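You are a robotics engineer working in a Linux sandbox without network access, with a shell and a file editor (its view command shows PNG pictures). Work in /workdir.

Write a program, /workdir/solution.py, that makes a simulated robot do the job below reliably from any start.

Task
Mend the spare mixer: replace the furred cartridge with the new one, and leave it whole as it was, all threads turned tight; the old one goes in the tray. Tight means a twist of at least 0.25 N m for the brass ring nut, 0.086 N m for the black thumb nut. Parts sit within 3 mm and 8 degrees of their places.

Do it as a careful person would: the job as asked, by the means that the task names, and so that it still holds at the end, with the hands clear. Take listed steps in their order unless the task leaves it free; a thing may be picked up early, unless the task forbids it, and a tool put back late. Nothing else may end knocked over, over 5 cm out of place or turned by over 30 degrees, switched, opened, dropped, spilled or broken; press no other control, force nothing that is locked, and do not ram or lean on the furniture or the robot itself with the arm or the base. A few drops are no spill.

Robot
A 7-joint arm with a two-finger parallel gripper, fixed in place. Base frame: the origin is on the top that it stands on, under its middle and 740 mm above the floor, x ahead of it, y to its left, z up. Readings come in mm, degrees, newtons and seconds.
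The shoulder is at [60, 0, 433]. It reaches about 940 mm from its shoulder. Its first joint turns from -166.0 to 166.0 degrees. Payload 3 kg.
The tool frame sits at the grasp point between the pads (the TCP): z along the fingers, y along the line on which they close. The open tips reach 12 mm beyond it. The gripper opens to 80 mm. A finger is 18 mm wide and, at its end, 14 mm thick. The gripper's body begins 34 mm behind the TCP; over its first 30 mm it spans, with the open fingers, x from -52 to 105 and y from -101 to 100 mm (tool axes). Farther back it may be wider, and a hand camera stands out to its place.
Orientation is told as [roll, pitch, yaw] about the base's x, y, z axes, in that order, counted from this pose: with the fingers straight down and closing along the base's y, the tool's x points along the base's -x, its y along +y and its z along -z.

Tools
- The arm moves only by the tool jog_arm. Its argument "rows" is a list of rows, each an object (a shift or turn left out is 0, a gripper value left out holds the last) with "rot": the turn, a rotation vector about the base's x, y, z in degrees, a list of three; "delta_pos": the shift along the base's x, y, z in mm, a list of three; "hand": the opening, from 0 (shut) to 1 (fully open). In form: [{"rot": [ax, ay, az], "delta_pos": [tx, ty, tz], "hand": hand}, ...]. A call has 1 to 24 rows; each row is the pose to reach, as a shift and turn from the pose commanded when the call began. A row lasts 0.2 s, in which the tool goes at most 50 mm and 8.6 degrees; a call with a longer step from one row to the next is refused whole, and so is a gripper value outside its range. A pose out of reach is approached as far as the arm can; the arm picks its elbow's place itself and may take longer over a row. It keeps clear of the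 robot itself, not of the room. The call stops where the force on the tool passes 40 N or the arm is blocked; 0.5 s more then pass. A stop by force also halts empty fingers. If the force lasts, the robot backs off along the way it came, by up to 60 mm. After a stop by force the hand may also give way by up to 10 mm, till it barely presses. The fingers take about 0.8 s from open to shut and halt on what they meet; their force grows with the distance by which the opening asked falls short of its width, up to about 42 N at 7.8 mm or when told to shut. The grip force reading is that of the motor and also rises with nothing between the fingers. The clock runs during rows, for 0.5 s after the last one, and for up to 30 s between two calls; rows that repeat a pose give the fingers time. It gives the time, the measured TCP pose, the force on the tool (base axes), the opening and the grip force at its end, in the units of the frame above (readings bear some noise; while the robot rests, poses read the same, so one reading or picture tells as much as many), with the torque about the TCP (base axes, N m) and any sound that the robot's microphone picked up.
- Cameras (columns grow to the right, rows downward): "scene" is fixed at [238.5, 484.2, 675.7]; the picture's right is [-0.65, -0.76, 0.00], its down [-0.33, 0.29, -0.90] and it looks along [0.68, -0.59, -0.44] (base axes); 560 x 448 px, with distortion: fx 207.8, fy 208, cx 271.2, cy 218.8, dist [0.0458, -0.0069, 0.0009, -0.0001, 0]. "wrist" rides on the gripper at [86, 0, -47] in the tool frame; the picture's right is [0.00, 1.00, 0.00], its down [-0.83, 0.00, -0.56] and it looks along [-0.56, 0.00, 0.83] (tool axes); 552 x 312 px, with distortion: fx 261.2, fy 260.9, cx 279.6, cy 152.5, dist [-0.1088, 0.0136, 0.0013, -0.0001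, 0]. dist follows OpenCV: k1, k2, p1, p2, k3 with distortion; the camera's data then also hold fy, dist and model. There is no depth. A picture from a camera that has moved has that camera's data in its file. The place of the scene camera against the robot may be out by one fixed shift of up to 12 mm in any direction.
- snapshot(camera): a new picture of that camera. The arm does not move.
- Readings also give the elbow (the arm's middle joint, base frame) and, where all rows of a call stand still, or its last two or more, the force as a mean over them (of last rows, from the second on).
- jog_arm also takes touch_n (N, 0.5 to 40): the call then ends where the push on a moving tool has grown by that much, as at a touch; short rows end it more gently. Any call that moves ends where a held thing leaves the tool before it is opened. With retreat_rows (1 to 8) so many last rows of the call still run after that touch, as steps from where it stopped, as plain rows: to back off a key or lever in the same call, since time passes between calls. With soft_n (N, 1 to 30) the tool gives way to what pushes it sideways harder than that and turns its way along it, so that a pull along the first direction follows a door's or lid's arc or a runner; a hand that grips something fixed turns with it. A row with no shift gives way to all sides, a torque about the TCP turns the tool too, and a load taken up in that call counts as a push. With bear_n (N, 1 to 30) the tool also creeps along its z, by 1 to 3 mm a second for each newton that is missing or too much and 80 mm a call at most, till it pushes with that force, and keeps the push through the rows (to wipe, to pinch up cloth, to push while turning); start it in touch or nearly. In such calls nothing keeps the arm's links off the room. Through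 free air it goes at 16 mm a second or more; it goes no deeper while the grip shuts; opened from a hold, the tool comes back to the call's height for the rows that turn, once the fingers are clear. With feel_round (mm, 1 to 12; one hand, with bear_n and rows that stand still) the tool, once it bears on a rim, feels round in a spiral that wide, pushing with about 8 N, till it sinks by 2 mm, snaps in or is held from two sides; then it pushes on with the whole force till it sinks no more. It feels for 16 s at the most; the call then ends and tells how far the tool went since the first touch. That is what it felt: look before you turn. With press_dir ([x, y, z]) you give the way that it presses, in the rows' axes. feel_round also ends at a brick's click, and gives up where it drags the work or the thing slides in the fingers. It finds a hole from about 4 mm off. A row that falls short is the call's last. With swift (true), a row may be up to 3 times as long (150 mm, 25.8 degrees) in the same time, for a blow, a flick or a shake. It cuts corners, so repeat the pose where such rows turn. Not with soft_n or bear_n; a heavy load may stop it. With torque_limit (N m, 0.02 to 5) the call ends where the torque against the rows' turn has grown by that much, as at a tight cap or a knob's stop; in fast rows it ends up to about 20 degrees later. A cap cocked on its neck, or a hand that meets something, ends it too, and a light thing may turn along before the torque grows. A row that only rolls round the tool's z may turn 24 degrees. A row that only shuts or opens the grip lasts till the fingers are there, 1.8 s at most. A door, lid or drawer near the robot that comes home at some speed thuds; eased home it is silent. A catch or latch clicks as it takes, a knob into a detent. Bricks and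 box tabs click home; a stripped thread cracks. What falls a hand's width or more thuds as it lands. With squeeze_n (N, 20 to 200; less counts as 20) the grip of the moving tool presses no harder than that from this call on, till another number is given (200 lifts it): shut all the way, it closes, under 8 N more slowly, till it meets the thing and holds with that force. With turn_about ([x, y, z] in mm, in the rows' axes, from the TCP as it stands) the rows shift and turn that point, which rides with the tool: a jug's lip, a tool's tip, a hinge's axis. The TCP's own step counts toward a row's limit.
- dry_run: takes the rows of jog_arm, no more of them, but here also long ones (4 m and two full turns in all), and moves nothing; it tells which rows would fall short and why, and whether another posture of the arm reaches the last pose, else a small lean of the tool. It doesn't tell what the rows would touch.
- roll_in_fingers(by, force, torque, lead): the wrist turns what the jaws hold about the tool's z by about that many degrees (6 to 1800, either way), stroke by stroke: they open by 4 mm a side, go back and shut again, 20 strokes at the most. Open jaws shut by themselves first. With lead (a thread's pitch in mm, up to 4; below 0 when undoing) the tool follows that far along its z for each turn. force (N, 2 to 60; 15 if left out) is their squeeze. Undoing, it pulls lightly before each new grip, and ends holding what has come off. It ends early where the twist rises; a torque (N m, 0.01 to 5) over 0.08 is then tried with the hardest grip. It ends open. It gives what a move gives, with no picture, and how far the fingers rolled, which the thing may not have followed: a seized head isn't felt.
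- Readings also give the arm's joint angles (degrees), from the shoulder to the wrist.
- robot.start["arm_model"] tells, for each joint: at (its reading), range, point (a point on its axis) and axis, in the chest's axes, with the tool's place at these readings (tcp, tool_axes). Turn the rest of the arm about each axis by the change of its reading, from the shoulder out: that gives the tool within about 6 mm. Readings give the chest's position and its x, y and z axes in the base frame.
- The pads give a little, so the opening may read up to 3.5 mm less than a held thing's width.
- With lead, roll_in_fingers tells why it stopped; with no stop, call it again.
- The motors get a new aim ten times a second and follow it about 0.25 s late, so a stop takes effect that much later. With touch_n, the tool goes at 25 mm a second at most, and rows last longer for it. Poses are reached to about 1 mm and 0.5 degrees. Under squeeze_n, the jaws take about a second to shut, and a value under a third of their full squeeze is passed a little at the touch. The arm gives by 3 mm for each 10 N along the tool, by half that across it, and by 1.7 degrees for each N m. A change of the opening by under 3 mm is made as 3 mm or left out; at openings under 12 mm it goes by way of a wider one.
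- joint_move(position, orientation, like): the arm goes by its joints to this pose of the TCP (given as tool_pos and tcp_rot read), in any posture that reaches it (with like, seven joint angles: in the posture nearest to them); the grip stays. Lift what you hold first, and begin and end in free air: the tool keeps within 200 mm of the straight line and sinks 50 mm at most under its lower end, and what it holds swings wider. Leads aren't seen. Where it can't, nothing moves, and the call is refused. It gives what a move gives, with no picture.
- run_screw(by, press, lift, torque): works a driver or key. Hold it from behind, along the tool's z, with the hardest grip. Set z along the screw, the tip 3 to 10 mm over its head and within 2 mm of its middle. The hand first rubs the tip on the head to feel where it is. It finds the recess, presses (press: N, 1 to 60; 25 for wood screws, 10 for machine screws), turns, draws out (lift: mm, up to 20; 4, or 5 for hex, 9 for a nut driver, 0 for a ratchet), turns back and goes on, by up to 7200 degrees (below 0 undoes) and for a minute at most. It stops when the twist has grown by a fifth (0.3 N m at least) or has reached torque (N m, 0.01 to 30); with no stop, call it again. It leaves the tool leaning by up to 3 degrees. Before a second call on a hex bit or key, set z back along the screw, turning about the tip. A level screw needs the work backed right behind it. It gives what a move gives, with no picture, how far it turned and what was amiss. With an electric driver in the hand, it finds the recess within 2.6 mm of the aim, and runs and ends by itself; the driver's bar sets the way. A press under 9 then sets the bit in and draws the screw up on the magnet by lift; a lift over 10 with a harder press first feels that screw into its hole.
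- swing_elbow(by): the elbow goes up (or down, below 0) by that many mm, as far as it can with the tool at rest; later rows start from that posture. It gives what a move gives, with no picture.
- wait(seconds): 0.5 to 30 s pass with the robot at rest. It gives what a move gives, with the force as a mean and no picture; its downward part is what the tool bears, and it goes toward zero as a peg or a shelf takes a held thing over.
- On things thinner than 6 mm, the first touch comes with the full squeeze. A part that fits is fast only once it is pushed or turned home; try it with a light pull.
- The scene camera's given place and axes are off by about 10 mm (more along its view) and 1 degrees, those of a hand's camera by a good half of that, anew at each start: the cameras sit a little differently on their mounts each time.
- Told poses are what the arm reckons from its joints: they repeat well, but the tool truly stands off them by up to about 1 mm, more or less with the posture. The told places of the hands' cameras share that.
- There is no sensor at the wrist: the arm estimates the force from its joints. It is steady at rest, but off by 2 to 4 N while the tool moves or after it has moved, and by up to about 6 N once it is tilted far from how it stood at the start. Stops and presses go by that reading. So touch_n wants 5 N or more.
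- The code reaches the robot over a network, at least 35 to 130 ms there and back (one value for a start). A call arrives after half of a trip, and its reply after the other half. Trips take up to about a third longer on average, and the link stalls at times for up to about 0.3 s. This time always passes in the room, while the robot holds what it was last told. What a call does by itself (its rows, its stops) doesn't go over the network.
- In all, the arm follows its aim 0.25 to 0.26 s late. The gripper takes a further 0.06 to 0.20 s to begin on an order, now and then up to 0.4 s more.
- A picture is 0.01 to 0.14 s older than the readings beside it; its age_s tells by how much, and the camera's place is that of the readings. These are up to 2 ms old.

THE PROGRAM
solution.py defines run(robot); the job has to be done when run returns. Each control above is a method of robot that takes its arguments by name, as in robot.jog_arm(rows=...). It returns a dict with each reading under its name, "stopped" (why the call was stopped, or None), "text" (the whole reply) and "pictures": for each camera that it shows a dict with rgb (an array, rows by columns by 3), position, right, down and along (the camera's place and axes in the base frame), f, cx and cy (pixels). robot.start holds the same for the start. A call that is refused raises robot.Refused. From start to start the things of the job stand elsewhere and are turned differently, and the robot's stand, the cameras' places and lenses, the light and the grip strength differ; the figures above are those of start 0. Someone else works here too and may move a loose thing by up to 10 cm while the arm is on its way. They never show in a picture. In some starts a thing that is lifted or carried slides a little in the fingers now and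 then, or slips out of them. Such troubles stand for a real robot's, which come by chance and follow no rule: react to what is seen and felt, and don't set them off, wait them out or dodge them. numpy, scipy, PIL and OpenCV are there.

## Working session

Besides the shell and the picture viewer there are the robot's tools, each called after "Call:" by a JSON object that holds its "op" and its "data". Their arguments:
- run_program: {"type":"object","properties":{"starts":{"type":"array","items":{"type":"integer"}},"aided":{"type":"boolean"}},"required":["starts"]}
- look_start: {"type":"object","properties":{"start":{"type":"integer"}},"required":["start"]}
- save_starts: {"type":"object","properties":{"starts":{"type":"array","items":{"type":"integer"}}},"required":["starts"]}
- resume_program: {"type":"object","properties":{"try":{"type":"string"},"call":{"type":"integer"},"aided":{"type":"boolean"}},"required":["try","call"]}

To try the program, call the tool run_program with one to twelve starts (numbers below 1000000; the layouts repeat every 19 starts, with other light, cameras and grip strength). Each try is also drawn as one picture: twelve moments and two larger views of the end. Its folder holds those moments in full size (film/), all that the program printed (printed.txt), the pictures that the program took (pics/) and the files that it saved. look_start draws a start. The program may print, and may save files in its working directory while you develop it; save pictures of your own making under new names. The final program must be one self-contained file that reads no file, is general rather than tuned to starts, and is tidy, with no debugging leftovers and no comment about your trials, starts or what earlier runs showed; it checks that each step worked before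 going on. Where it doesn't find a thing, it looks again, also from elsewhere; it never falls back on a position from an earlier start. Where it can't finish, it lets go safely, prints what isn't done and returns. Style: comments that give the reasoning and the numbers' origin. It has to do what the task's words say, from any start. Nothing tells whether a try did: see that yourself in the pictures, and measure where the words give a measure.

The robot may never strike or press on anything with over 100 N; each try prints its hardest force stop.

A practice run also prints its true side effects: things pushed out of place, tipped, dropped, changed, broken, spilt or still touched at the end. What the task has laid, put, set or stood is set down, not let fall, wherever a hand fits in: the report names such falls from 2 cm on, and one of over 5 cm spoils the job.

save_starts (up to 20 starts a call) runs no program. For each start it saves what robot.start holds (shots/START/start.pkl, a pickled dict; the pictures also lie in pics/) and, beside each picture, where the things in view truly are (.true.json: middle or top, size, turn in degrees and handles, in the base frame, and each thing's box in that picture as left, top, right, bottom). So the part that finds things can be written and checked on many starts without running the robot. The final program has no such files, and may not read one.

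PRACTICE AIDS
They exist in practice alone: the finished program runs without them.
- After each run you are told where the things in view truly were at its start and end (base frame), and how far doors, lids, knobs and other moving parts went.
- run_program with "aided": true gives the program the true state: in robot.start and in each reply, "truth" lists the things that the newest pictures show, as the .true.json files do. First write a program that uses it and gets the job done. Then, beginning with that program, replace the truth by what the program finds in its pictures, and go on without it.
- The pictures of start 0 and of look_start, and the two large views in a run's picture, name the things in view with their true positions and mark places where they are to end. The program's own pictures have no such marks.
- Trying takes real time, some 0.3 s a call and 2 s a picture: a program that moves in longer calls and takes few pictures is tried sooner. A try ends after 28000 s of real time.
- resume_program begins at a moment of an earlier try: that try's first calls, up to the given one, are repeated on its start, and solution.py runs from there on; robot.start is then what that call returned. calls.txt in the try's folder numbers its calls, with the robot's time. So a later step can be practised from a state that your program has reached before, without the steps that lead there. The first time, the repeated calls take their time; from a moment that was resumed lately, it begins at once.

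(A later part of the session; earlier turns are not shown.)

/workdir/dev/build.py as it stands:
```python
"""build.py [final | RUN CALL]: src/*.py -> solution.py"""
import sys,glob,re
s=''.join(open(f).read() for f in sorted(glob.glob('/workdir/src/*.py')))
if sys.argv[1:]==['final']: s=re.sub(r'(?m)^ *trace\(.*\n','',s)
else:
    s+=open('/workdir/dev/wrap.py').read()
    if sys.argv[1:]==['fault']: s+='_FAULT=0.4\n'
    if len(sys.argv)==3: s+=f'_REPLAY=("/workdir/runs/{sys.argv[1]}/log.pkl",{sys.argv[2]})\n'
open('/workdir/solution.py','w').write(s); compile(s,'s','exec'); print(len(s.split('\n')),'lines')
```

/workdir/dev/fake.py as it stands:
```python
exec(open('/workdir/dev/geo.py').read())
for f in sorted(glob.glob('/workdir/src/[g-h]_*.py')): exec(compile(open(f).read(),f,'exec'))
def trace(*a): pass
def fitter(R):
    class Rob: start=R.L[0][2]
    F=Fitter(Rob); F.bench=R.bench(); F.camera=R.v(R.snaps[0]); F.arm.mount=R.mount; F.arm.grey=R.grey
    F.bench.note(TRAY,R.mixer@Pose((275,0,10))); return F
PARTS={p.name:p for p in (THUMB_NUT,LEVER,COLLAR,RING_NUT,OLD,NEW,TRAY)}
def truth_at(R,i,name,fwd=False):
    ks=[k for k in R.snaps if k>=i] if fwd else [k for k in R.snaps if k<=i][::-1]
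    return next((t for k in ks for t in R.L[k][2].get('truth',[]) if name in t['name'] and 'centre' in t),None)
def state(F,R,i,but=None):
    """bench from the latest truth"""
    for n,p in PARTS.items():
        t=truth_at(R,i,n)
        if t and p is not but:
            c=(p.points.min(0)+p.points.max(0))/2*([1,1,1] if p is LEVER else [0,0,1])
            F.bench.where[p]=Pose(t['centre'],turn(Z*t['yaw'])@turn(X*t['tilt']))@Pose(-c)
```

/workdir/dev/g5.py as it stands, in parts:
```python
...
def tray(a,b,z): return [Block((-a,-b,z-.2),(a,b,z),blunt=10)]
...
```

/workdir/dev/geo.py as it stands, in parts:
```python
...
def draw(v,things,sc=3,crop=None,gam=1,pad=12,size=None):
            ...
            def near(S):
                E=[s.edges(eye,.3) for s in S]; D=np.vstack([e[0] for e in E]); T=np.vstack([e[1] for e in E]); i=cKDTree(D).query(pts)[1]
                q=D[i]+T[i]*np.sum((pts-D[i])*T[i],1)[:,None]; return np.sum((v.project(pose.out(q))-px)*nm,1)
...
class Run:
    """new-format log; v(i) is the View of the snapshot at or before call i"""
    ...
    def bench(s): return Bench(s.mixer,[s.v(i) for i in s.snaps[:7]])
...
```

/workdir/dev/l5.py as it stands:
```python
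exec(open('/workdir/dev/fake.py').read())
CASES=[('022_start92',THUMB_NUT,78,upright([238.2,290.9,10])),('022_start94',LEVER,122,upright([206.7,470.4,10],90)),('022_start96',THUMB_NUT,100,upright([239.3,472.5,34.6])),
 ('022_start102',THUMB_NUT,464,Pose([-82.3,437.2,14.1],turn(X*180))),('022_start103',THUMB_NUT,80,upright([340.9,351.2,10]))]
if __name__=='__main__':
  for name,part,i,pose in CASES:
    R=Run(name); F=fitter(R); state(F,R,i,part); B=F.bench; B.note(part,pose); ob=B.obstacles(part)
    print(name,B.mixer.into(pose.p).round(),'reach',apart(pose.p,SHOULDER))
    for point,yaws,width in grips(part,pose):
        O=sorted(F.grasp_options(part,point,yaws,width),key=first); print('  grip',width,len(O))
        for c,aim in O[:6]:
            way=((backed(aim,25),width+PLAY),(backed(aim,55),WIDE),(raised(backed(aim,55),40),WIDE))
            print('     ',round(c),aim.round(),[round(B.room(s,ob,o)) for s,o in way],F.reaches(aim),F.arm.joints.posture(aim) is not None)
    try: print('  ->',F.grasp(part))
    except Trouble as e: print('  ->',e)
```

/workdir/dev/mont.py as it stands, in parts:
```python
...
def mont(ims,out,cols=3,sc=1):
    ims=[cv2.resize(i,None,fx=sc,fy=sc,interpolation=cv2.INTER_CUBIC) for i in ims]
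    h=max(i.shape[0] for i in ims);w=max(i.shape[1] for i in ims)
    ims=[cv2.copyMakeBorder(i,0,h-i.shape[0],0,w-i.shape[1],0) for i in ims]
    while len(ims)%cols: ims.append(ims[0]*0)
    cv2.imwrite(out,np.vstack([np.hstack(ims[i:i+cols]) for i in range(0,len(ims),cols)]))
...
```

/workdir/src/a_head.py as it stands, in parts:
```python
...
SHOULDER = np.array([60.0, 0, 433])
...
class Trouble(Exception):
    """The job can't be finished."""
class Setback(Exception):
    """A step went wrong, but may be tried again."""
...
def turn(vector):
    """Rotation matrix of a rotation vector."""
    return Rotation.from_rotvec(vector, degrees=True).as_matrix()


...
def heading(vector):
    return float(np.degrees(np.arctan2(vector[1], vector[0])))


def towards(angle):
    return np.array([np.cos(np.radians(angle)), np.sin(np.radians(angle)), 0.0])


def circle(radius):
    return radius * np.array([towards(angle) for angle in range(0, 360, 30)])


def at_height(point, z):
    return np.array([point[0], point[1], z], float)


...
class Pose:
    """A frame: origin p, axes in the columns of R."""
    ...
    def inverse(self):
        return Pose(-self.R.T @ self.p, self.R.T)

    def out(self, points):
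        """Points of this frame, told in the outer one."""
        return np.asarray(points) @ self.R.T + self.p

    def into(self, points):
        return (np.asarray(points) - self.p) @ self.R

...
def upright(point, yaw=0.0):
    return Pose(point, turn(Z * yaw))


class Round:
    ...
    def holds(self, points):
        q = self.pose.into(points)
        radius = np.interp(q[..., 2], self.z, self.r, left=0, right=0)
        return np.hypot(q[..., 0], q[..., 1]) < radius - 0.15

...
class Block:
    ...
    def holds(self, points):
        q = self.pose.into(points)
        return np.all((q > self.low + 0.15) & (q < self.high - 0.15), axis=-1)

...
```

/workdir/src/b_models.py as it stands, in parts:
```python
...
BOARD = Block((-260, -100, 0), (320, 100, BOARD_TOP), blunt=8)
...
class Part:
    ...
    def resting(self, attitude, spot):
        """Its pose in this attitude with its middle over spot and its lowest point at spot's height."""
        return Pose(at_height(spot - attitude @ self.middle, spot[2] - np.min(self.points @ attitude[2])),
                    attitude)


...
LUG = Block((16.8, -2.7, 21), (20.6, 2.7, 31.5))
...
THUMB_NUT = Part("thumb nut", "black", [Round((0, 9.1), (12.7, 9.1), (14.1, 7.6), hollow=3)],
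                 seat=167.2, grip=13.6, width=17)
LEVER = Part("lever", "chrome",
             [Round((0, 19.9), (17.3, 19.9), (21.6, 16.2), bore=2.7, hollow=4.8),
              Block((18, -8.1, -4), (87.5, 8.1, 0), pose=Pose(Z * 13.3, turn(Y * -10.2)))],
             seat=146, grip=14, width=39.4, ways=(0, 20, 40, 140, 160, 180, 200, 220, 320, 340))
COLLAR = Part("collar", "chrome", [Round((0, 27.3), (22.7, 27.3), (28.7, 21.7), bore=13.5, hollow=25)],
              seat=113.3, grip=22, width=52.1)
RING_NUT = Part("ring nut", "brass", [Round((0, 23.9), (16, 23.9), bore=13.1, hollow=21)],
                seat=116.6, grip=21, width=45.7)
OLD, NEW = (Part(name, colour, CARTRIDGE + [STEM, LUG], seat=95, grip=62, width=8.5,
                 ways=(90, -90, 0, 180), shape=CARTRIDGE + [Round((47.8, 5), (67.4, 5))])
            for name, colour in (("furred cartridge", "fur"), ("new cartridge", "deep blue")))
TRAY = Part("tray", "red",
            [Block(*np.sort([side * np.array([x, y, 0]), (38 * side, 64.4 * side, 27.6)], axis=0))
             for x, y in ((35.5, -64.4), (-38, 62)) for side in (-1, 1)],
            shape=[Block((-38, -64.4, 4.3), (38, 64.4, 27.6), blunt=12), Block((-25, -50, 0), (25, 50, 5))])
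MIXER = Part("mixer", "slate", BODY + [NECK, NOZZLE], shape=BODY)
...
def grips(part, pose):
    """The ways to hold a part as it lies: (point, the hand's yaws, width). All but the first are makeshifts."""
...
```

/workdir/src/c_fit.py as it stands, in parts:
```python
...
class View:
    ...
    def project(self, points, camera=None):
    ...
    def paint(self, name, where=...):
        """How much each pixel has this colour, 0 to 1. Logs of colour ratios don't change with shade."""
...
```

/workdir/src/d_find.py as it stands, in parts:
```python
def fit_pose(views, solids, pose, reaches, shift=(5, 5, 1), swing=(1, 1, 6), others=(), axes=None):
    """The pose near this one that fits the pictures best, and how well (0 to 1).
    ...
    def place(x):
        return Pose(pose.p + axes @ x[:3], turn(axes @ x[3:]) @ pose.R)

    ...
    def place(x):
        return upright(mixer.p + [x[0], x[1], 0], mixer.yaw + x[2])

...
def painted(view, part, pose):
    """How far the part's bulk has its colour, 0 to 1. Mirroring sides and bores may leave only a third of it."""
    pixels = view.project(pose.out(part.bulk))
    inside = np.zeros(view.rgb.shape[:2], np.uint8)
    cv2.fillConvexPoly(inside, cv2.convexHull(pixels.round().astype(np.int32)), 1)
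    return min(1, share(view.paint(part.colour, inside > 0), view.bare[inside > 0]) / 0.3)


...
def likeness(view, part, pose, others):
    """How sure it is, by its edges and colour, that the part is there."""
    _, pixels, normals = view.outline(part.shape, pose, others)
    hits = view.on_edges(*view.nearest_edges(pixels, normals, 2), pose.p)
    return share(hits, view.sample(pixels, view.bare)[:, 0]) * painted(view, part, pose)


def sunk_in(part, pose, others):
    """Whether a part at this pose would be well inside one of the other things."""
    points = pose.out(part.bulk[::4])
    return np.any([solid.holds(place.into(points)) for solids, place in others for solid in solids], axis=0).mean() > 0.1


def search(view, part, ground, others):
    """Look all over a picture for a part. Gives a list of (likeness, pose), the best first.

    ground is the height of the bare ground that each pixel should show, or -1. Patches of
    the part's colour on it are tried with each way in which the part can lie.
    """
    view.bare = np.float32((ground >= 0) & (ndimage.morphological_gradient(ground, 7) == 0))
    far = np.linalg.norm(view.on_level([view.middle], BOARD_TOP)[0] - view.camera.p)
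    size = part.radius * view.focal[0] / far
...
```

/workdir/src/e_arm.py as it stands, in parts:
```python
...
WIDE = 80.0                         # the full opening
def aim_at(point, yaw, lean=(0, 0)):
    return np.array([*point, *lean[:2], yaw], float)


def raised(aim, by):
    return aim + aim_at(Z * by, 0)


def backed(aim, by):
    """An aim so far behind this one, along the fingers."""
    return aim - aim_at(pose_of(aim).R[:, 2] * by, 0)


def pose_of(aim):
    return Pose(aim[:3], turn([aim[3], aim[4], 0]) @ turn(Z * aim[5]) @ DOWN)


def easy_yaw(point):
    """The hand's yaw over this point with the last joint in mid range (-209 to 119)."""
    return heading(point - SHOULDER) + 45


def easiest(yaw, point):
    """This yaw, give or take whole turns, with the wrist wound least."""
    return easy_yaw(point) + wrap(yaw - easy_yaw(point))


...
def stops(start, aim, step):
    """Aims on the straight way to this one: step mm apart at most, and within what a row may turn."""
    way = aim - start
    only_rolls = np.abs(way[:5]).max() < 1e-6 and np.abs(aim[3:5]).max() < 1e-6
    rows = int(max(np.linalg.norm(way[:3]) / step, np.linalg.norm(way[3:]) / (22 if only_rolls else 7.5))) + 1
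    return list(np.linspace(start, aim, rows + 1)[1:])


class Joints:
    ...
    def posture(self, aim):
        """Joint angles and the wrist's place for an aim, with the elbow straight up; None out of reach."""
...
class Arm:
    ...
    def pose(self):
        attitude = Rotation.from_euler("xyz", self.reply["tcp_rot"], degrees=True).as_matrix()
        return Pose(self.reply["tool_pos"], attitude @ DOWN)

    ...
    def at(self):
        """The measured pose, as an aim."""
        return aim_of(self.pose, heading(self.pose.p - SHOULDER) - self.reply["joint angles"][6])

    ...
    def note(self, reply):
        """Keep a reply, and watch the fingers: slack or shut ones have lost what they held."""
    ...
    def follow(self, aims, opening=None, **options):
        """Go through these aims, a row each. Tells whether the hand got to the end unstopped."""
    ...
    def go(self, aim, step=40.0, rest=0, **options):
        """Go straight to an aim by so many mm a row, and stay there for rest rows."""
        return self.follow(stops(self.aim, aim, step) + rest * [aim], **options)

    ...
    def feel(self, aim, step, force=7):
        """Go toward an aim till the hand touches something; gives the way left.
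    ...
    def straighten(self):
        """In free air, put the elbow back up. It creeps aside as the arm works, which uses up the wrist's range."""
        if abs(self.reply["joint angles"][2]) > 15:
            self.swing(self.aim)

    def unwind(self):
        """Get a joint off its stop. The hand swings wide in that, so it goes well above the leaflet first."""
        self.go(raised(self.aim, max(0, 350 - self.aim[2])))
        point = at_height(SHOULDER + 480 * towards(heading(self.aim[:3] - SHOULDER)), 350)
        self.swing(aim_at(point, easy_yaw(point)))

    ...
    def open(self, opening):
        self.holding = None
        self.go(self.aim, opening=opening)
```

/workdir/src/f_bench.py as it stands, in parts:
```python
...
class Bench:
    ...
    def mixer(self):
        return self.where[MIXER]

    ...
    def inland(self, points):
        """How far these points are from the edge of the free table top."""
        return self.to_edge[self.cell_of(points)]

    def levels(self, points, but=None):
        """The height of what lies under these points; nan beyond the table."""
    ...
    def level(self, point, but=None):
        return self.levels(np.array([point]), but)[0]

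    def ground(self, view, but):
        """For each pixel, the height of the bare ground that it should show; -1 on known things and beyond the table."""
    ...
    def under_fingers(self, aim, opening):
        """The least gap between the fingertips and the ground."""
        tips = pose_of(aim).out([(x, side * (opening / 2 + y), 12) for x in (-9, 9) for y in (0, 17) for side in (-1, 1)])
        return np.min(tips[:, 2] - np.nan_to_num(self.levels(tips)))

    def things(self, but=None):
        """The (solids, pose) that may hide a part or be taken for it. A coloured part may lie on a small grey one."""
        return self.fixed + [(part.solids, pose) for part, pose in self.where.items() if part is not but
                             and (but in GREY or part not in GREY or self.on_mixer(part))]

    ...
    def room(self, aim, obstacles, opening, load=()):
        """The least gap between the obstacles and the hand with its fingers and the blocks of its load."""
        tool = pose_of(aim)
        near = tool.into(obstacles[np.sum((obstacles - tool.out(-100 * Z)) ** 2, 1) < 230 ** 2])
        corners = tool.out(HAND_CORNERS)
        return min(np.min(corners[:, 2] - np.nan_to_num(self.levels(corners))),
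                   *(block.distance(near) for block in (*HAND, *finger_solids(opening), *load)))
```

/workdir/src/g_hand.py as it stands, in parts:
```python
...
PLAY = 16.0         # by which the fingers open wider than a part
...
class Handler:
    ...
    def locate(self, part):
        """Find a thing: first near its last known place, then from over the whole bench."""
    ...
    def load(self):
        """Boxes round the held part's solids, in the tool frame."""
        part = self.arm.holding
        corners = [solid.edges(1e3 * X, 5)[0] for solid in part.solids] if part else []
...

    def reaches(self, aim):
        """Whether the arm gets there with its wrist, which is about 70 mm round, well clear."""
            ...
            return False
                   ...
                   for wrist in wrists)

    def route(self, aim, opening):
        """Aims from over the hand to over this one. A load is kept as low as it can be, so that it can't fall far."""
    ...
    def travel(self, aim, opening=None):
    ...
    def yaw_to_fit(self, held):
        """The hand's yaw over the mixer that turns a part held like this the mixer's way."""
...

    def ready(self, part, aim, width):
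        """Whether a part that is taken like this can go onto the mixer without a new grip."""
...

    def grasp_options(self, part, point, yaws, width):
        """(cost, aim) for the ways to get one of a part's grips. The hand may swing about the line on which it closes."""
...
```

View /workdir/v/a.png

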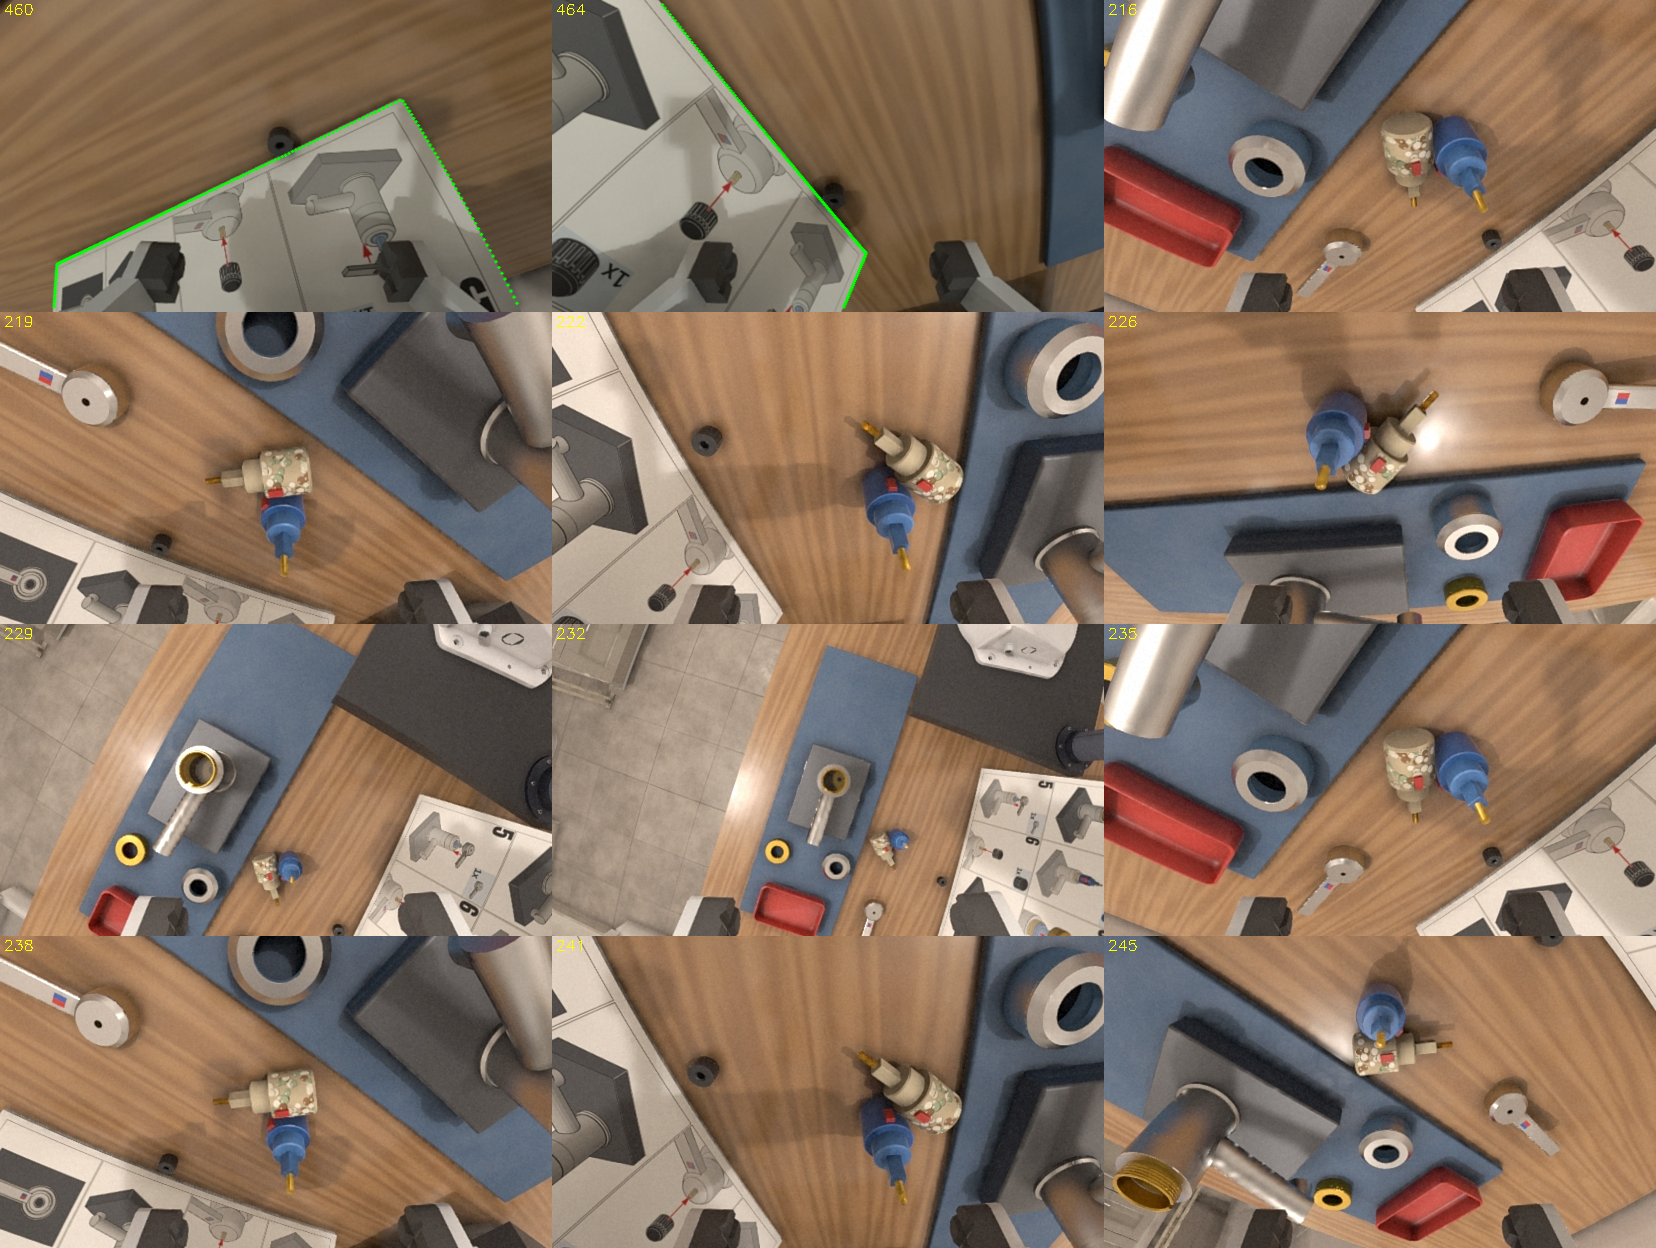

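```bash
cd /workdir && grep "examine new" runs/022_start99/trace.txt | tail -1; python - <<'E'
import sys; sys.path.insert(0,'/workdir/dev'); from ed import ed
ed('d',('def sunk_in(','def search('),'''def sunk_in(part, pose, others):
    """Whether a part at this pose would be well inside the mixer or the tray. Lighter things may have given way."""
    points = pose.out(part.bulk[::4])
    return np.mean(sum(solid.holds(place.into(points)) for solids, place in others for solid in solids
                       if solids in (MIXER.solids, TRAY.solids))) > 0.1


''')
exec(open('/workdir/dev/fake.py').read())
R=Run('022_start99'); F=fitter(R); state(F,R,216,OLD)
for newp in (F.bench.where[NEW],):
  for i in (216,219,222,226,229,232,245):
    v=R.v(i); o=F.bench.things(OLD); f=search(v,OLD,F.bench.ground(v,OLD),o)
    t=OLD.resting(turn(Z*160)@turn(Y*90),np.array([113,468,0.])); p,s=fit_pose([v],OLD.shape,t,(8,5,3,2),(5,5,.1),(.1,.1,10),o)
    print(i,[(round(l,2),p.p.round(),round(p.tilt)) for l,p in f[:2]],'true',p.p.round(),round(s,2),round(likeness(v,OLD,p,o),2),round(painted(v,OLD,p),2))
E
```

```text
48 94s examine new cartridge [0.82 0.77] [89.7 451.4 -0.00] 0.00 0.01
216 [(0.67, array([122., 446.,  18.]), 91), (0.55, array([127., 436.,  12.]), 66)] true [130. 461.  21.] 0.29 0.28 1
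219 [(0.44, array([ 95., 494.,  29.]), 109), (0.39, array([ 69., 488.,  16.]), 66)] true [130. 460.  21.] 0.31 0.27 1
222 [(0.55, array([ 88., 485.,  29.]), 110), (0.51, array([108., 461.,  14.]), 65)] true [130. 462.  21.] 0.27 0.27 1
226 [(0.51, array([ 82., 480.,  29.]), 109), (0.45, array([ 83., 501.,  15.]), 66)] true [129. 460.  21.] 0.31 0.31 1
229 [(0.79, array([121., 450.,  17.]), 90), (0.71, array([122., 447.,  26.]), 91)] true [129. 460.  21.] 0.35 0.32 1
232 [(0.72, array([122., 449.,  17.]), 90), (0.69, array([125., 447.,  27.]), 91)] true [128. 459.  21.] 0.31 0.4 1
245 [(0.38, array([ 81., 480.,  -0.]), 0), (0.35, array([104., 505.,  29.]), 111)] true [128. 464.  21.] 0.25 0.24 1
```

```bash
cd /workdir && cat > dev/l6.py <<'E'
exec(open('/workdir/dev/fake.py').read())
R=Run('022_start99'); F=fitter(R); state(F,R,216,OLD); ims=[]
o=F.bench.things(OLD); V=[R.v(i) for i in (216,219,222,226,245)]
t,s=fit_pose(V,OLD.shape,Pose([121,449,17.5],turn(Z*136)@turn(Y*90)),(8,5,3,2),(5,5,3),(3,3,10),o); print(t.p,t.tilt,s)
for v in V:
    g=F.bench.ground(v,OLD); f=search(v,OLD,g,o)
    p,s=fit_pose([v],OLD.shape,t,(2,2),others=o)
    print(v.i,[(round(l,2),p.p.round(),round(p.tilt)) for l,p in f[:2]],'true',round(s,2),round(likeness(v,OLD,p,o),2),round(painted(v,OLD,p),2))
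    c=v.project(t.out(Z*35)).astype(int); crop=(c[0]-80,max(0,c[1]-80),c[0]+80,max(0,c[1]-80)+160)
    ims.append(draw(v,[(OLD.shape,t)],2,crop)); ims.append(draw(v,[(OLD.shape,f[0][1])],2,crop))
    ims.append(cv2.resize(np.dstack([(v.paint('fur')*v.bare*255).astype('u1')]*3)[crop[1]:crop[3],crop[0]:crop[2]],None,fx=2,fy=2))
mont([ims[3*j+k] for k in range(3) for j in range(5)],'/workdir/v/a.png',5)
E
python dev/l6.py
```

```text
[121.66904124 447.19222103  17.08224724] 89.8900531106379 0.48879724740982056
216 [(0.67, array([122., 446.,  18.]), 91), (0.55, array([127., 436.,  12.]), 66)] true 0.67 0.66 1
219 [(0.44, array([ 95., 494.,  29.]), 109), (0.39, array([ 69., 488.,  16.]), 66)] true 0.47 0.37 1
222 [(0.55, array([ 88., 485.,  29.]), 110), (0.51, array([108., 461.,  14.]), 65)] true 0.54 0.58 1
226 [(0.51, array([ 82., 480.,  29.]), 109), (0.45, array([ 83., 501.,  15.]), 66)] true 0.55 0.56 1
245 [(0.38, array([ 81., 480.,  -0.]), 0), (0.35, array([104., 505.,  29.]), 111)] true 0.68 0.67 1
```

View /workdir/v/a.png

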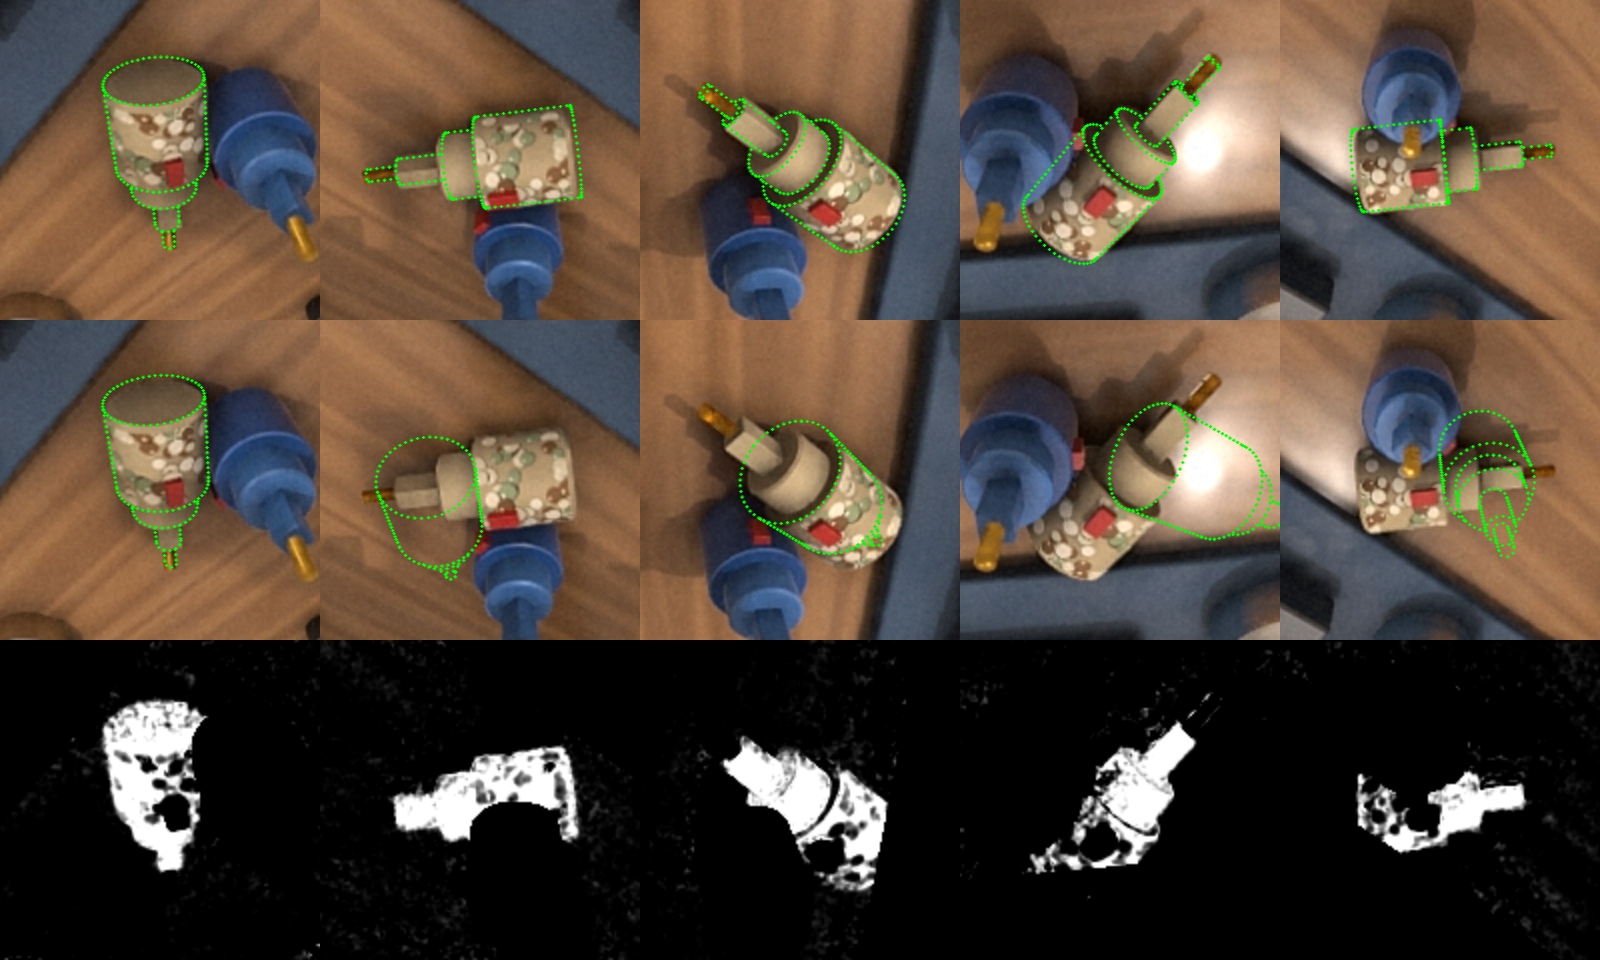

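```bash
cd /workdir && python - <<'E'
import sys; sys.path.insert(0,'/workdir/dev'); from ed import ed
ed('b','''        self.middle = ((self.bulk.min(0) + self.bulk.max(0)) / 2).round(1)
''','''        self.middle = 27 * Z if LUG in solids else ((self.bulk.min(0) + self.bulk.max(0)) / 2).round(1)
''','''ways=range(0, 360, 30), shape''','''ways=range(0, 360, 15), shape''',
'''yield pose.out(Z * 27), yaws if pose.tilt > 20 else range(0, 360, 30), 2''','''yield pose.out(part.middle), yaws if pose.tilt > 20 else range(0, 360, 15), 2''')
ed('e',('                # The arm is stretched','            slopes = np.c_'),'''                # The arm is stretched with its elbow at 27 degrees.
                return (angles, points[5]) if inside.all() and angles[3] > 42 else None
''',
'''        return None


class Arm:''','''        return None

    def awkward(self, aim):
        """Whether the wrist is bent inward and aside at once here, so that it would flip over as the hand rises."""
        angles, _ = self.posture(aim)
        outward, aside, _ = angles[5] * towards(angles[4])
        return outward < 0 and abs(aside) > 6


class Arm:''',
'''heading(self.pose.p - SHOULDER) - self.reply["joint angles"][6])''','''heading(self.pose.p - SHOULDER) - sum(self.reply["joint angles"][4::2]))''')
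ed('f','''    def props_up(''','''    def blocks(self, part, shift):
        """Whether a part would run into something as it slides by this shift."""
        points = self.where[part].out(part.middle + 0.85 * (part.points - part.middle))
        points = points + np.linspace(0 * shift, shift, 8)[1:, None]
        things = [(other.solids, pose) for other, pose in self.where.items() if other is not part]
        return any(solid.holds(pose.into(points)).any()
                   for solids, pose in self.fixed + things + [([BOARD], self.board)] for solid in solids)

    def props_up(''')
ed('g',('    def grasp(self, part):','    @staticmethod'),'''    def gets_to(self, aim, opening, obstacles):
        """Whether the hand can come down to an aim, wide open till it is near."""
        way = ((aim, opening), (backed(aim, 25), opening), (backed(aim, 55), WIDE), (raised(backed(aim, 55), 40), WIDE))
        return all(self.bench.room(stop, obstacles, width) > 2 for stop, width in way) and self.reaches(aim)

    def grasp(self, part):
        """The best aim for taking a part as it lies and its width there, or None."""
        obstacles = self.bench.obstacles(part)
        for point, yaws, width in grips(part, self.bench.where[part]):
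            for _, aim in sorted(self.grasp_options(part, point, yaws, width), key=first):
                if self.gets_to(aim, width + PLAY, obstacles):
                    return aim, width
        return None

    def nudge(self, part):
        """The first and last aim of the best push with one open finger that gets a part more room, or None."""
        bench, pose = self.bench, self.bench.where[part]
        obstacles, bulk, middle = bench.obstacles(part), pose.out(part.bulk), pose.out(part.middle)
        options = []
        for bearing in bench.mixer.yaw + np.arange(0, 360, 15):
            way = towards(bearing)
            if bench.inland(middle + NUDGE * way) > 50 and not bench.blocks(part, NUDGE * way):
                freedom = cdist([(middle + NUDGE * way)[:2]], obstacles[:, :2]).min()
                tip = at_height(middle - way * (np.max((middle - bulk) @ way) + 15), bulk[:, 2].min() + 4)
                for yaw, swing, side in itertools.product(bearing + np.arange(0, 360, 90), range(-30, 31, 10), (-1, 1)):
                    aim = aim_at(tip + Z * abs(swing) / 10, easiest(yaw, tip), swing * towards(yaw + 90))
                    aim[:3] -= pose_of(aim).R @ [0, side * (WIDE / 2 + 7), 12]
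                    options.append((abs(swing) / 3 - freedom, np.linspace(aim, aim + aim_at(NUDGE * way, 0), 6)))
        for _, aims in sorted(options, key=first):
            if all(min(bench.room(aim, obstacles, WIDE), bench.under_fingers(aim, WIDE)) > 1.5 for aim in aims):
                if self.gets_to(aims[0], WIDE, bench.obstacles()) and self.reaches(aims[-1]):
                    return aims[0], aims[-1]
        return None

    def get_at(self, part):
        """The best grasp of a part, which is first pushed to where there is one."""
        for _ in range(4):
            if grasp := self.grasp(part):
                return grasp
            if not (push := self.nudge(part)):
                break
            trace("nudge", part.name, push[0], push[1])
            self.travel(backed(push[0], 55), WIDE)
            if self.arm.feel(push[0], step=4) < 3:
                self.arm.feel(push[1], step=4)
            self.arm.go(backed(self.arm.aim, 55), step=15)
            self.locate(part)
        raise Trouble(f"the hand can't get at the {part.name}")

''','''        aim, width = self.grasp(part)
''','''        aim, width = self.get_at(part)
''','''SURE = 0.42 ''','''NUDGE = 70.0        # the length of a push; it takes a part from the middle of the plinth over its side
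SURE = 0.42 ''',
('            if cost < best and room > 6 and bench.under','        if aim is None'),'''            if (cost < best and room > 6 and bench.under_fingers(option, WIDE) > -2
                    and self.reaches(option) and not self.arm.joints.awkward(option)
                    and all(bench.room(raised(option, by), obstacles, width, load) > 6 for by in range(30, 160, 25))):
                best, aim = cost, option
''',
('    def travel(self','    # ---- taking up'),'''    def travel(self, aim, opening=None):
        arm = self.arm
        for _ in range(2):
            way = [arm.aim] + self.route(aim, max(arm.opening, opening or 0))
            if arm.follow([stop for a, b in zip(way, way[1:]) for stop in stops(a, b, 36)], opening):
                arm.straighten()
                if abs(arm.aim[2] - aim[2]) < 0.1 or arm.go(aim):
                    return
            blocked = arm.reply["stopped"]
            arm.unwind()
            if blocked:
                break
        arm.barred.append(aim)
        raise Setback("the hand was stopped on its way")

''')
ed('h','self.ready(part, *self.grasp(part))','self.ready(part, *self.get_at(part))')
E
sed -i "s/    try: print('  ->',F.grasp(part))/    try: print('  ->',F.grasp(part),F.nudge(part))/" dev/l5.py; time python dev/l5.py | grep -A2 "\->" | grep -v "grip\|^--" | cut -c1-250
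python - <<'E'
exec(open('/workdir/dev/fake.py').read())
W=[]
for d in sorted(glob.glob('/workdir/runs/02[12]_*')):
    L=pickle.load(open(d+'/log.pkl','rb')); A=Arm(type('R',(),{'start':L[0][2]})); w=[0,0]
    for n,k,r in L:
        if isinstance(r,dict) and 'joint angles' in r:
            A.reply=r; q=r['joint angles']; h=heading(A.pose.p-SHOULDER); w=np.maximum(w,np.abs([A.at[5]-(h-q[6]),A.at[5]-(h-q[4]-q[6])]))
    W.append(tuple(w.astype(int).tolist()))
print(W)
E
```

```text
  -> (array([ 2.38200000e+02,  2.90900000e+02,  2.59544927e+01,  2.00000000e+01,
       -2.44929360e-15,  9.00000000e+01]), 17) (array([260.31795085, 284.96338481,  26.        ,   0.        ,
         0.        ,  74.97552378]), array([327.92501296, 266.8171689 ,  26.        ,   0.        ,
  -> None (array([ 2.06661876e+02,  3.88506063e+02,  2.60000000e+01,  0.00000000e+00,
        0.00000000e+00, -2.66731571e-02]), array([ 2.06694463e+02,  4.58506055e+02,  2.60000000e+01,  0.00000000e+00,
        0.00000000e+00, -2.66731571e-02]))
  -> None (array([ 2.37199531e+02,  4.95398794e+02,  5.14176930e+01,  7.28859863e-03,
       -9.99999734e+00,  4.17605977e-02]), array([ 2.37148511e+02,  5.65398775e+02,  5.14176930e+01,  7.28859863e-03,
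       -9.99999734e+00,  4.17605977e-02]))
  -> None None
022_start103 [-69.  -1.  10.] reach 449.717967174984
  -> (array([ 3.40900000e+02,  3.51200000e+02,  2.59544927e+01,  2.00000000e+01,
       -2.44929360e-15,  9.00000000e+01]), 17) (array([2.69819213e+02, 3.46991046e+02, 2.72763114e+01, 1.99999783e+01,
       2.94614731e-02, 9.00844009e+01]), array([3.39819137e+02, 3.47094162e+02, 2.72763114e+01, 1.99999783e+01,
[(39, 15), (40, 16), (32, 18), (37, 16), (37, 16), (40, 15), (38, 15), (35, 13), (37, 16), (41, 17), (145, 30), (48, 16), (36, 16), (61, 19), (72, 19), (33, 12), (30, 8), (38, 15), (30, 12), (70, 22), (30, 11), (35, 15), (88, 39), (37, 14)]
real	0m13.119s
user	0m12.903s
sys	0m0.408s
```

```bash
cd /workdir && python - <<'E'
import sys; sys.path.insert(0,'/workdir/dev'); from ed import ed
ed('g',('    def grasp(self, part):','    def nudge'),'''    def grasp(self, part):
        """The best aim for taking a part as it lies and its width there, or None.

        Next to something else it may be taken with the side of the pads, 5 mm off their middle.
        """
        obstacles = self.bench.obstacles(part)
        for (point, yaws, width), off in itertools.product(grips(part, self.bench.where[part]), (0, 5)):
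            point = point + off * towards(heading(point - obstacles[cdist([point], obstacles).argmin()]))
            for _, aim in sorted(self.grasp_options(part, point, yaws, width), key=first):
                if self.gets_to(aim, width + PLAY, obstacles):
                    return aim, width
        return None

''',('    def ready(','    def grasp_options'),'''    def ready(self, part, aim):
        """Whether a part that is taken at this aim can go onto the mixer without a new grip."""
        pose = self.bench.where[part]
        wound = self.yaw_to_fit(pose_of(aim).inverse() @ pose) - easy_yaw(self.bench.mixer.p)
        return (pose.tilt < 3 and not aim[3:5].any() and abs(wound) < 150
                and np.linalg.norm(aim[:3] - pose.out(Z * part.grip)) < 2)

''','self.ready(part, aim, width)','self.ready(part, aim)')
ed('h','self.ready(part, *self.get_at(part))','self.ready(part, self.get_at(part)[0])')
E
cat > dev/k8.py <<'E'
"""graspability of rest poses: roll from a random spot till blocked or for a random way"""
exec(open('/workdir/dev/fake.py').read())
from multiprocessing import Pool
import time
def one(a):
    run,n=a; R=Run(run); part=PARTS[n]; F=fitter(R); B=F.bench; rng=np.random.default_rng(1)
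    order=[OLD,RING_NUT,COLLAR,LEVER,THUMB_NUT]
    for q in order[order.index(OLD if part is NEW else part):]: del B.where[q]
    res=[]; T=0
    def hit(pose): return any(s.holds(pl.into(pose.out(part.points)+.3*Z)).any() for S,pl in B.things(part)+[([BOARD],B.board)] for s in S)
    def at(A,p): return part.resting(A,at_height(p,np.nan_to_num(B.level(p))))
    while len(res)<30:
        p=R.mixer.out(rng.uniform([-110,-110,0],[160,110,0])); tilt=rng.choice([0,90] if part is NEW else [0,0,180] if part is LEVER else [0,0,180,90])
        A=turn(Z*rng.uniform(0,360))@turn(X*tilt); w=towards(rng.uniform(0,360))
        if hit(at(A,p)): continue
        z=B.level(p)
        for _ in range(int(rng.exponential(50))):
            z2=min(z,np.nanmax(B.levels(p+2*w+circle(part.radius)),initial=0))
            if hit(part.resting(A,at_height(p+2*w,z2))): break
            p=p+2*w; z=z2
        if hit(at(A,p)) or B.inland(p)<20: continue
        B.note(part,at(A,p)); r=9; p0=p; t0=time.time()
        for k in range(4):
            if F.grasp(part): r=k; break
            push=F.nudge(part)
            if not push: break
            w=(push[1]-push[0])[:3]/NUDGE; p=p+w*(NUDGE-6)
            for _ in range(30):
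                if hit(at(A,p)): p=p+2*w
            B.note(part,at(A,p))
        T=max(T,time.time()-t0)
        res.append((r,*R.mixer.into(p0)[:2].astype(int).tolist(),int(tilt)))
    return f'{run[-2:]} {n}: {np.bincount([r[0] for r in res],minlength=4)[:4]} {T:.0f}s none {[r[1:] for r in res if r[0]==9]}'
for s in Pool(2).map(one,[(r,n) for r in sys.argv[1:] for n in ('thumb nut','lever','collar','ring nut','new cartridge')],1): print(s)
E
python dev/l5.py | grep "^022\|\->" | cut -c1-100; time python dev/k8.py 022_start92 022_start101 022_start95 2>&1 | tail -20
```

```text
022_start92 [-79.   2.  10.] reach 341.1422723732724
  -> (array([ 2.38200000e+02,  2.90900000e+02,  2.59544927e+01,  2.00000000e+01,
022_start94 [ 0. 83. 10.] reach 492.7444063609449
  -> None (array([ 2.06661876e+02,  3.88506063e+02,  2.60000000e+01,  0.00000000e+00,
022_start96 [52. 51. 35.] reach 505.375840340632
  -> None (array([ 2.37199531e+02,  4.95398794e+02,  5.14176930e+01,  7.28859863e-03,
022_start102 [-32. 273.  14.] reach 459.77508631938724
  -> (array([-7.77797184e+01,  4.39337067e+02,  1.58544927e+01,  3.67394040e-15,
022_start103 [-69.  -1.  10.] reach 449.717967174984
  -> (array([ 3.40900000e+02,  3.51200000e+02,  2.59544927e+01,  2.00000000e+01,
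92 thumb nut: [20  4  0  0] 1s none [(122, -1, 180), (-38, 21, 180), (-128, 85, 0), (-11, 68, 0), (36, 13, 90), (-38, -2, 0)]
92 lever: [20  4  1  0] 2s none [(14, 52, 0), (94, 31, 0), (-78, 63, 0), (-129, 60, 0), (77, 7, 0)]
92 collar: [24  0  0  0] 1s none [(84, 207, 90), (51, -21, 0), (75, 13, 180), (-80, 60, 0), (-112, 71, 0), (37, -39, 90)]
92 ring nut: [20  3  0  0] 5s none [(87, 212, 90), (-47, 27, 180), (-113, 79, 0), (288, 199, 90), (13, -50, 90), (432, 233, 90), (-120, 64, 0)]
92 new cartridge: [25  3  0  1] 1s none [(-74, 2, 90)]
01 thumb nut: [19  3  1  0] 1s none [(122, -1, 180), (-38, 21, 180), (116, -43, 90), (-11, 68, 0), (227, -48, 0), (36, 13, 90), (-38, -2, 0)]
01 lever: [22  5  0  0] 1s none [(57, 153, 180), (77, 7, 0), (13, 156, 0)]
01 collar: [23  1  0  0] 1s none [(132, 0, 180), (14, 52, 180), (51, -20, 0), (75, 13, 180), (82, 14, 180), (37, -39, 90)]
01 ring nut: [20  2  0  0] 11s none [(66, 171, 90), (130, 0, 180), (14, 52, 180), (-47, 27, 180), (130, -18, 90), (129, 20, 180), (13, -50, 90), (433, 231, 90)]
01 new cartridge: [25  3  0  0] 1s none [(149, 49, 90), (-74, 2, 90)]
95 thumb nut: [20  4  0  0] 1s none [(-1, 194, 90), (-36, 33, 180), (3, 36, 90), (76, 16, 180), (-63, 50, 0), (224, 2, 90)]
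95 lever: [28  0  0  0] 1s none [(22, 47, 0), (82, 6, 180)]
95 collar: [22  1  0  0] 1s none [(134, -20, 180), (24, 50, 180), (62, 88, 90), (76, 16, 180), (62, -81, 90), (132, 7, 0), (78, -10, 180)]
95 ring nut: [23  1  0  0] 1s none [(134, -20, 180), (23, 48, 180), (-23, 47, 180), (-15, 74, 90), (61, 165, 90), (81, -11, 0)]
95 new cartridge: [21  3  0  0] 1s none [(1, 185, 90), (134, -20, 90), (126, -6, 90), (64, 40, 90), (65, 6, 90), (68, 52, 90)]grep: warning: stray \ before -

real	1m47.215s
user	3m22.907s
sys	0m1.331s
```

```bash
cd /workdir && python - <<'E'
import sys; sys.path.insert(0,'/workdir/dev'); from ed import ed
ed('g',('        options = []\n        for bearing in bench.mixer.yaw','    def get_at'),'''        options = []
        for bearing in bench.mixer.yaw + np.arange(0, 360, 15):
            goal = middle + NUDGE * towards(bearing)
            if bench.inland(goal) >= min(50, bench.inland(middle)) and not bench.blocks(part, goal - middle):
                freedom = cdist([goal[:2]], obstacles[:, :2]).min()
                options += [(abs(swing) / 3 + abs(aside) * 10 + angle % 90 - freedom, bearing, aside, angle, swing, side)
                            for aside in (0, -0.6, 0.6) for angle in range(0, 360, 45)
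                            for swing in range(-30, 46, 15) for side in (-1, 1)]
        for _, bearing, aside, angle, swing, side in sorted(options, key=first):
            track = upright(at_height(middle, bulk[:, 2].min() + 4 + abs(swing) / 10), bearing)
            tip = track.out([track.into(bulk)[:, 0].min() - 15, aside * part.radius, 0])
            aim = aim_at(tip, easiest(bearing + angle, tip), swing * towards(bearing + angle + 90))
            aim[:3] -= pose_of(aim).R @ [0, side * (WIDE / 2 + 7), 12]
            way = np.linspace(aim, aim + aim_at(NUDGE * towards(bearing), 0), 6)
            if (all(bench.under_fingers(stop, WIDE) > 1.5 and bench.room(stop, obstacles, WIDE) > 1.5 for stop in way)
                    and self.gets_to(aim, WIDE, bench.obstacles()) and self.reaches(way[-1])):
                return aim, way[-1]
        return None

''')
E
time python dev/k8.py 022_start92 022_start101 022_start95 2>&1 | tail -20
```

```text
92 thumb nut: [20  3  2  0] 4s none [(122, -1, 180), (-38, 21, 180), (-128, 85, 0), (36, 13, 90), (-38, -2, 0)]
92 lever: [20  9  0  0] 2s none [(-78, 63, 0)]
92 collar: [24  4  1  0] 3s none [(-112, 71, 0)]
92 ring nut: [20  7  0  0] 24s none [(-113, 79, 0), (432, 233, 90), (-120, 64, 0)]
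92 new cartridge: [25  4  1  0] 1s none []
01 thumb nut: [19  4  0  0] 5s none [(122, -1, 180), (-38, 21, 180), (116, -43, 90), (-11, 68, 0), (227, -48, 0), (36, 13, 90), (-38, -2, 0)]
01 lever: [22  7  1  0] 3s none []
01 collar: [23  3  0  0] 4s none [(132, 0, 180), (51, -20, 0), (75, 13, 180), (82, 14, 180)]
01 ring nut: [20  6  0  0] 48s none [(130, 0, 180), (130, -18, 90), (129, 20, 180), (433, 231, 90)]
01 new cartridge: [25  4  0  0] 1s none [(149, 49, 90)]
95 thumb nut: [20  6  0  0] 5s none [(-1, 194, 90), (3, 36, 90), (76, 16, 180), (224, 2, 90)]
95 lever: [28  1  0  0] 3s none [(22, 47, 0)]
95 collar: [22  7  0  0] 4s none [(78, -10, 180)]
95 ring nut: [23  7  0  0] 2s none []
95 new cartridge: [21  6  0  0] 9s none [(126, -6, 90), (64, 40, 90), (65, 6, 90)]
real	2m56.766s
user	5m36.743s
sys	0m1.287s
```

```bash
cd /workdir && cp -r src old/src_023 && python dev/build.py fault
```

```text
1961 lines
```

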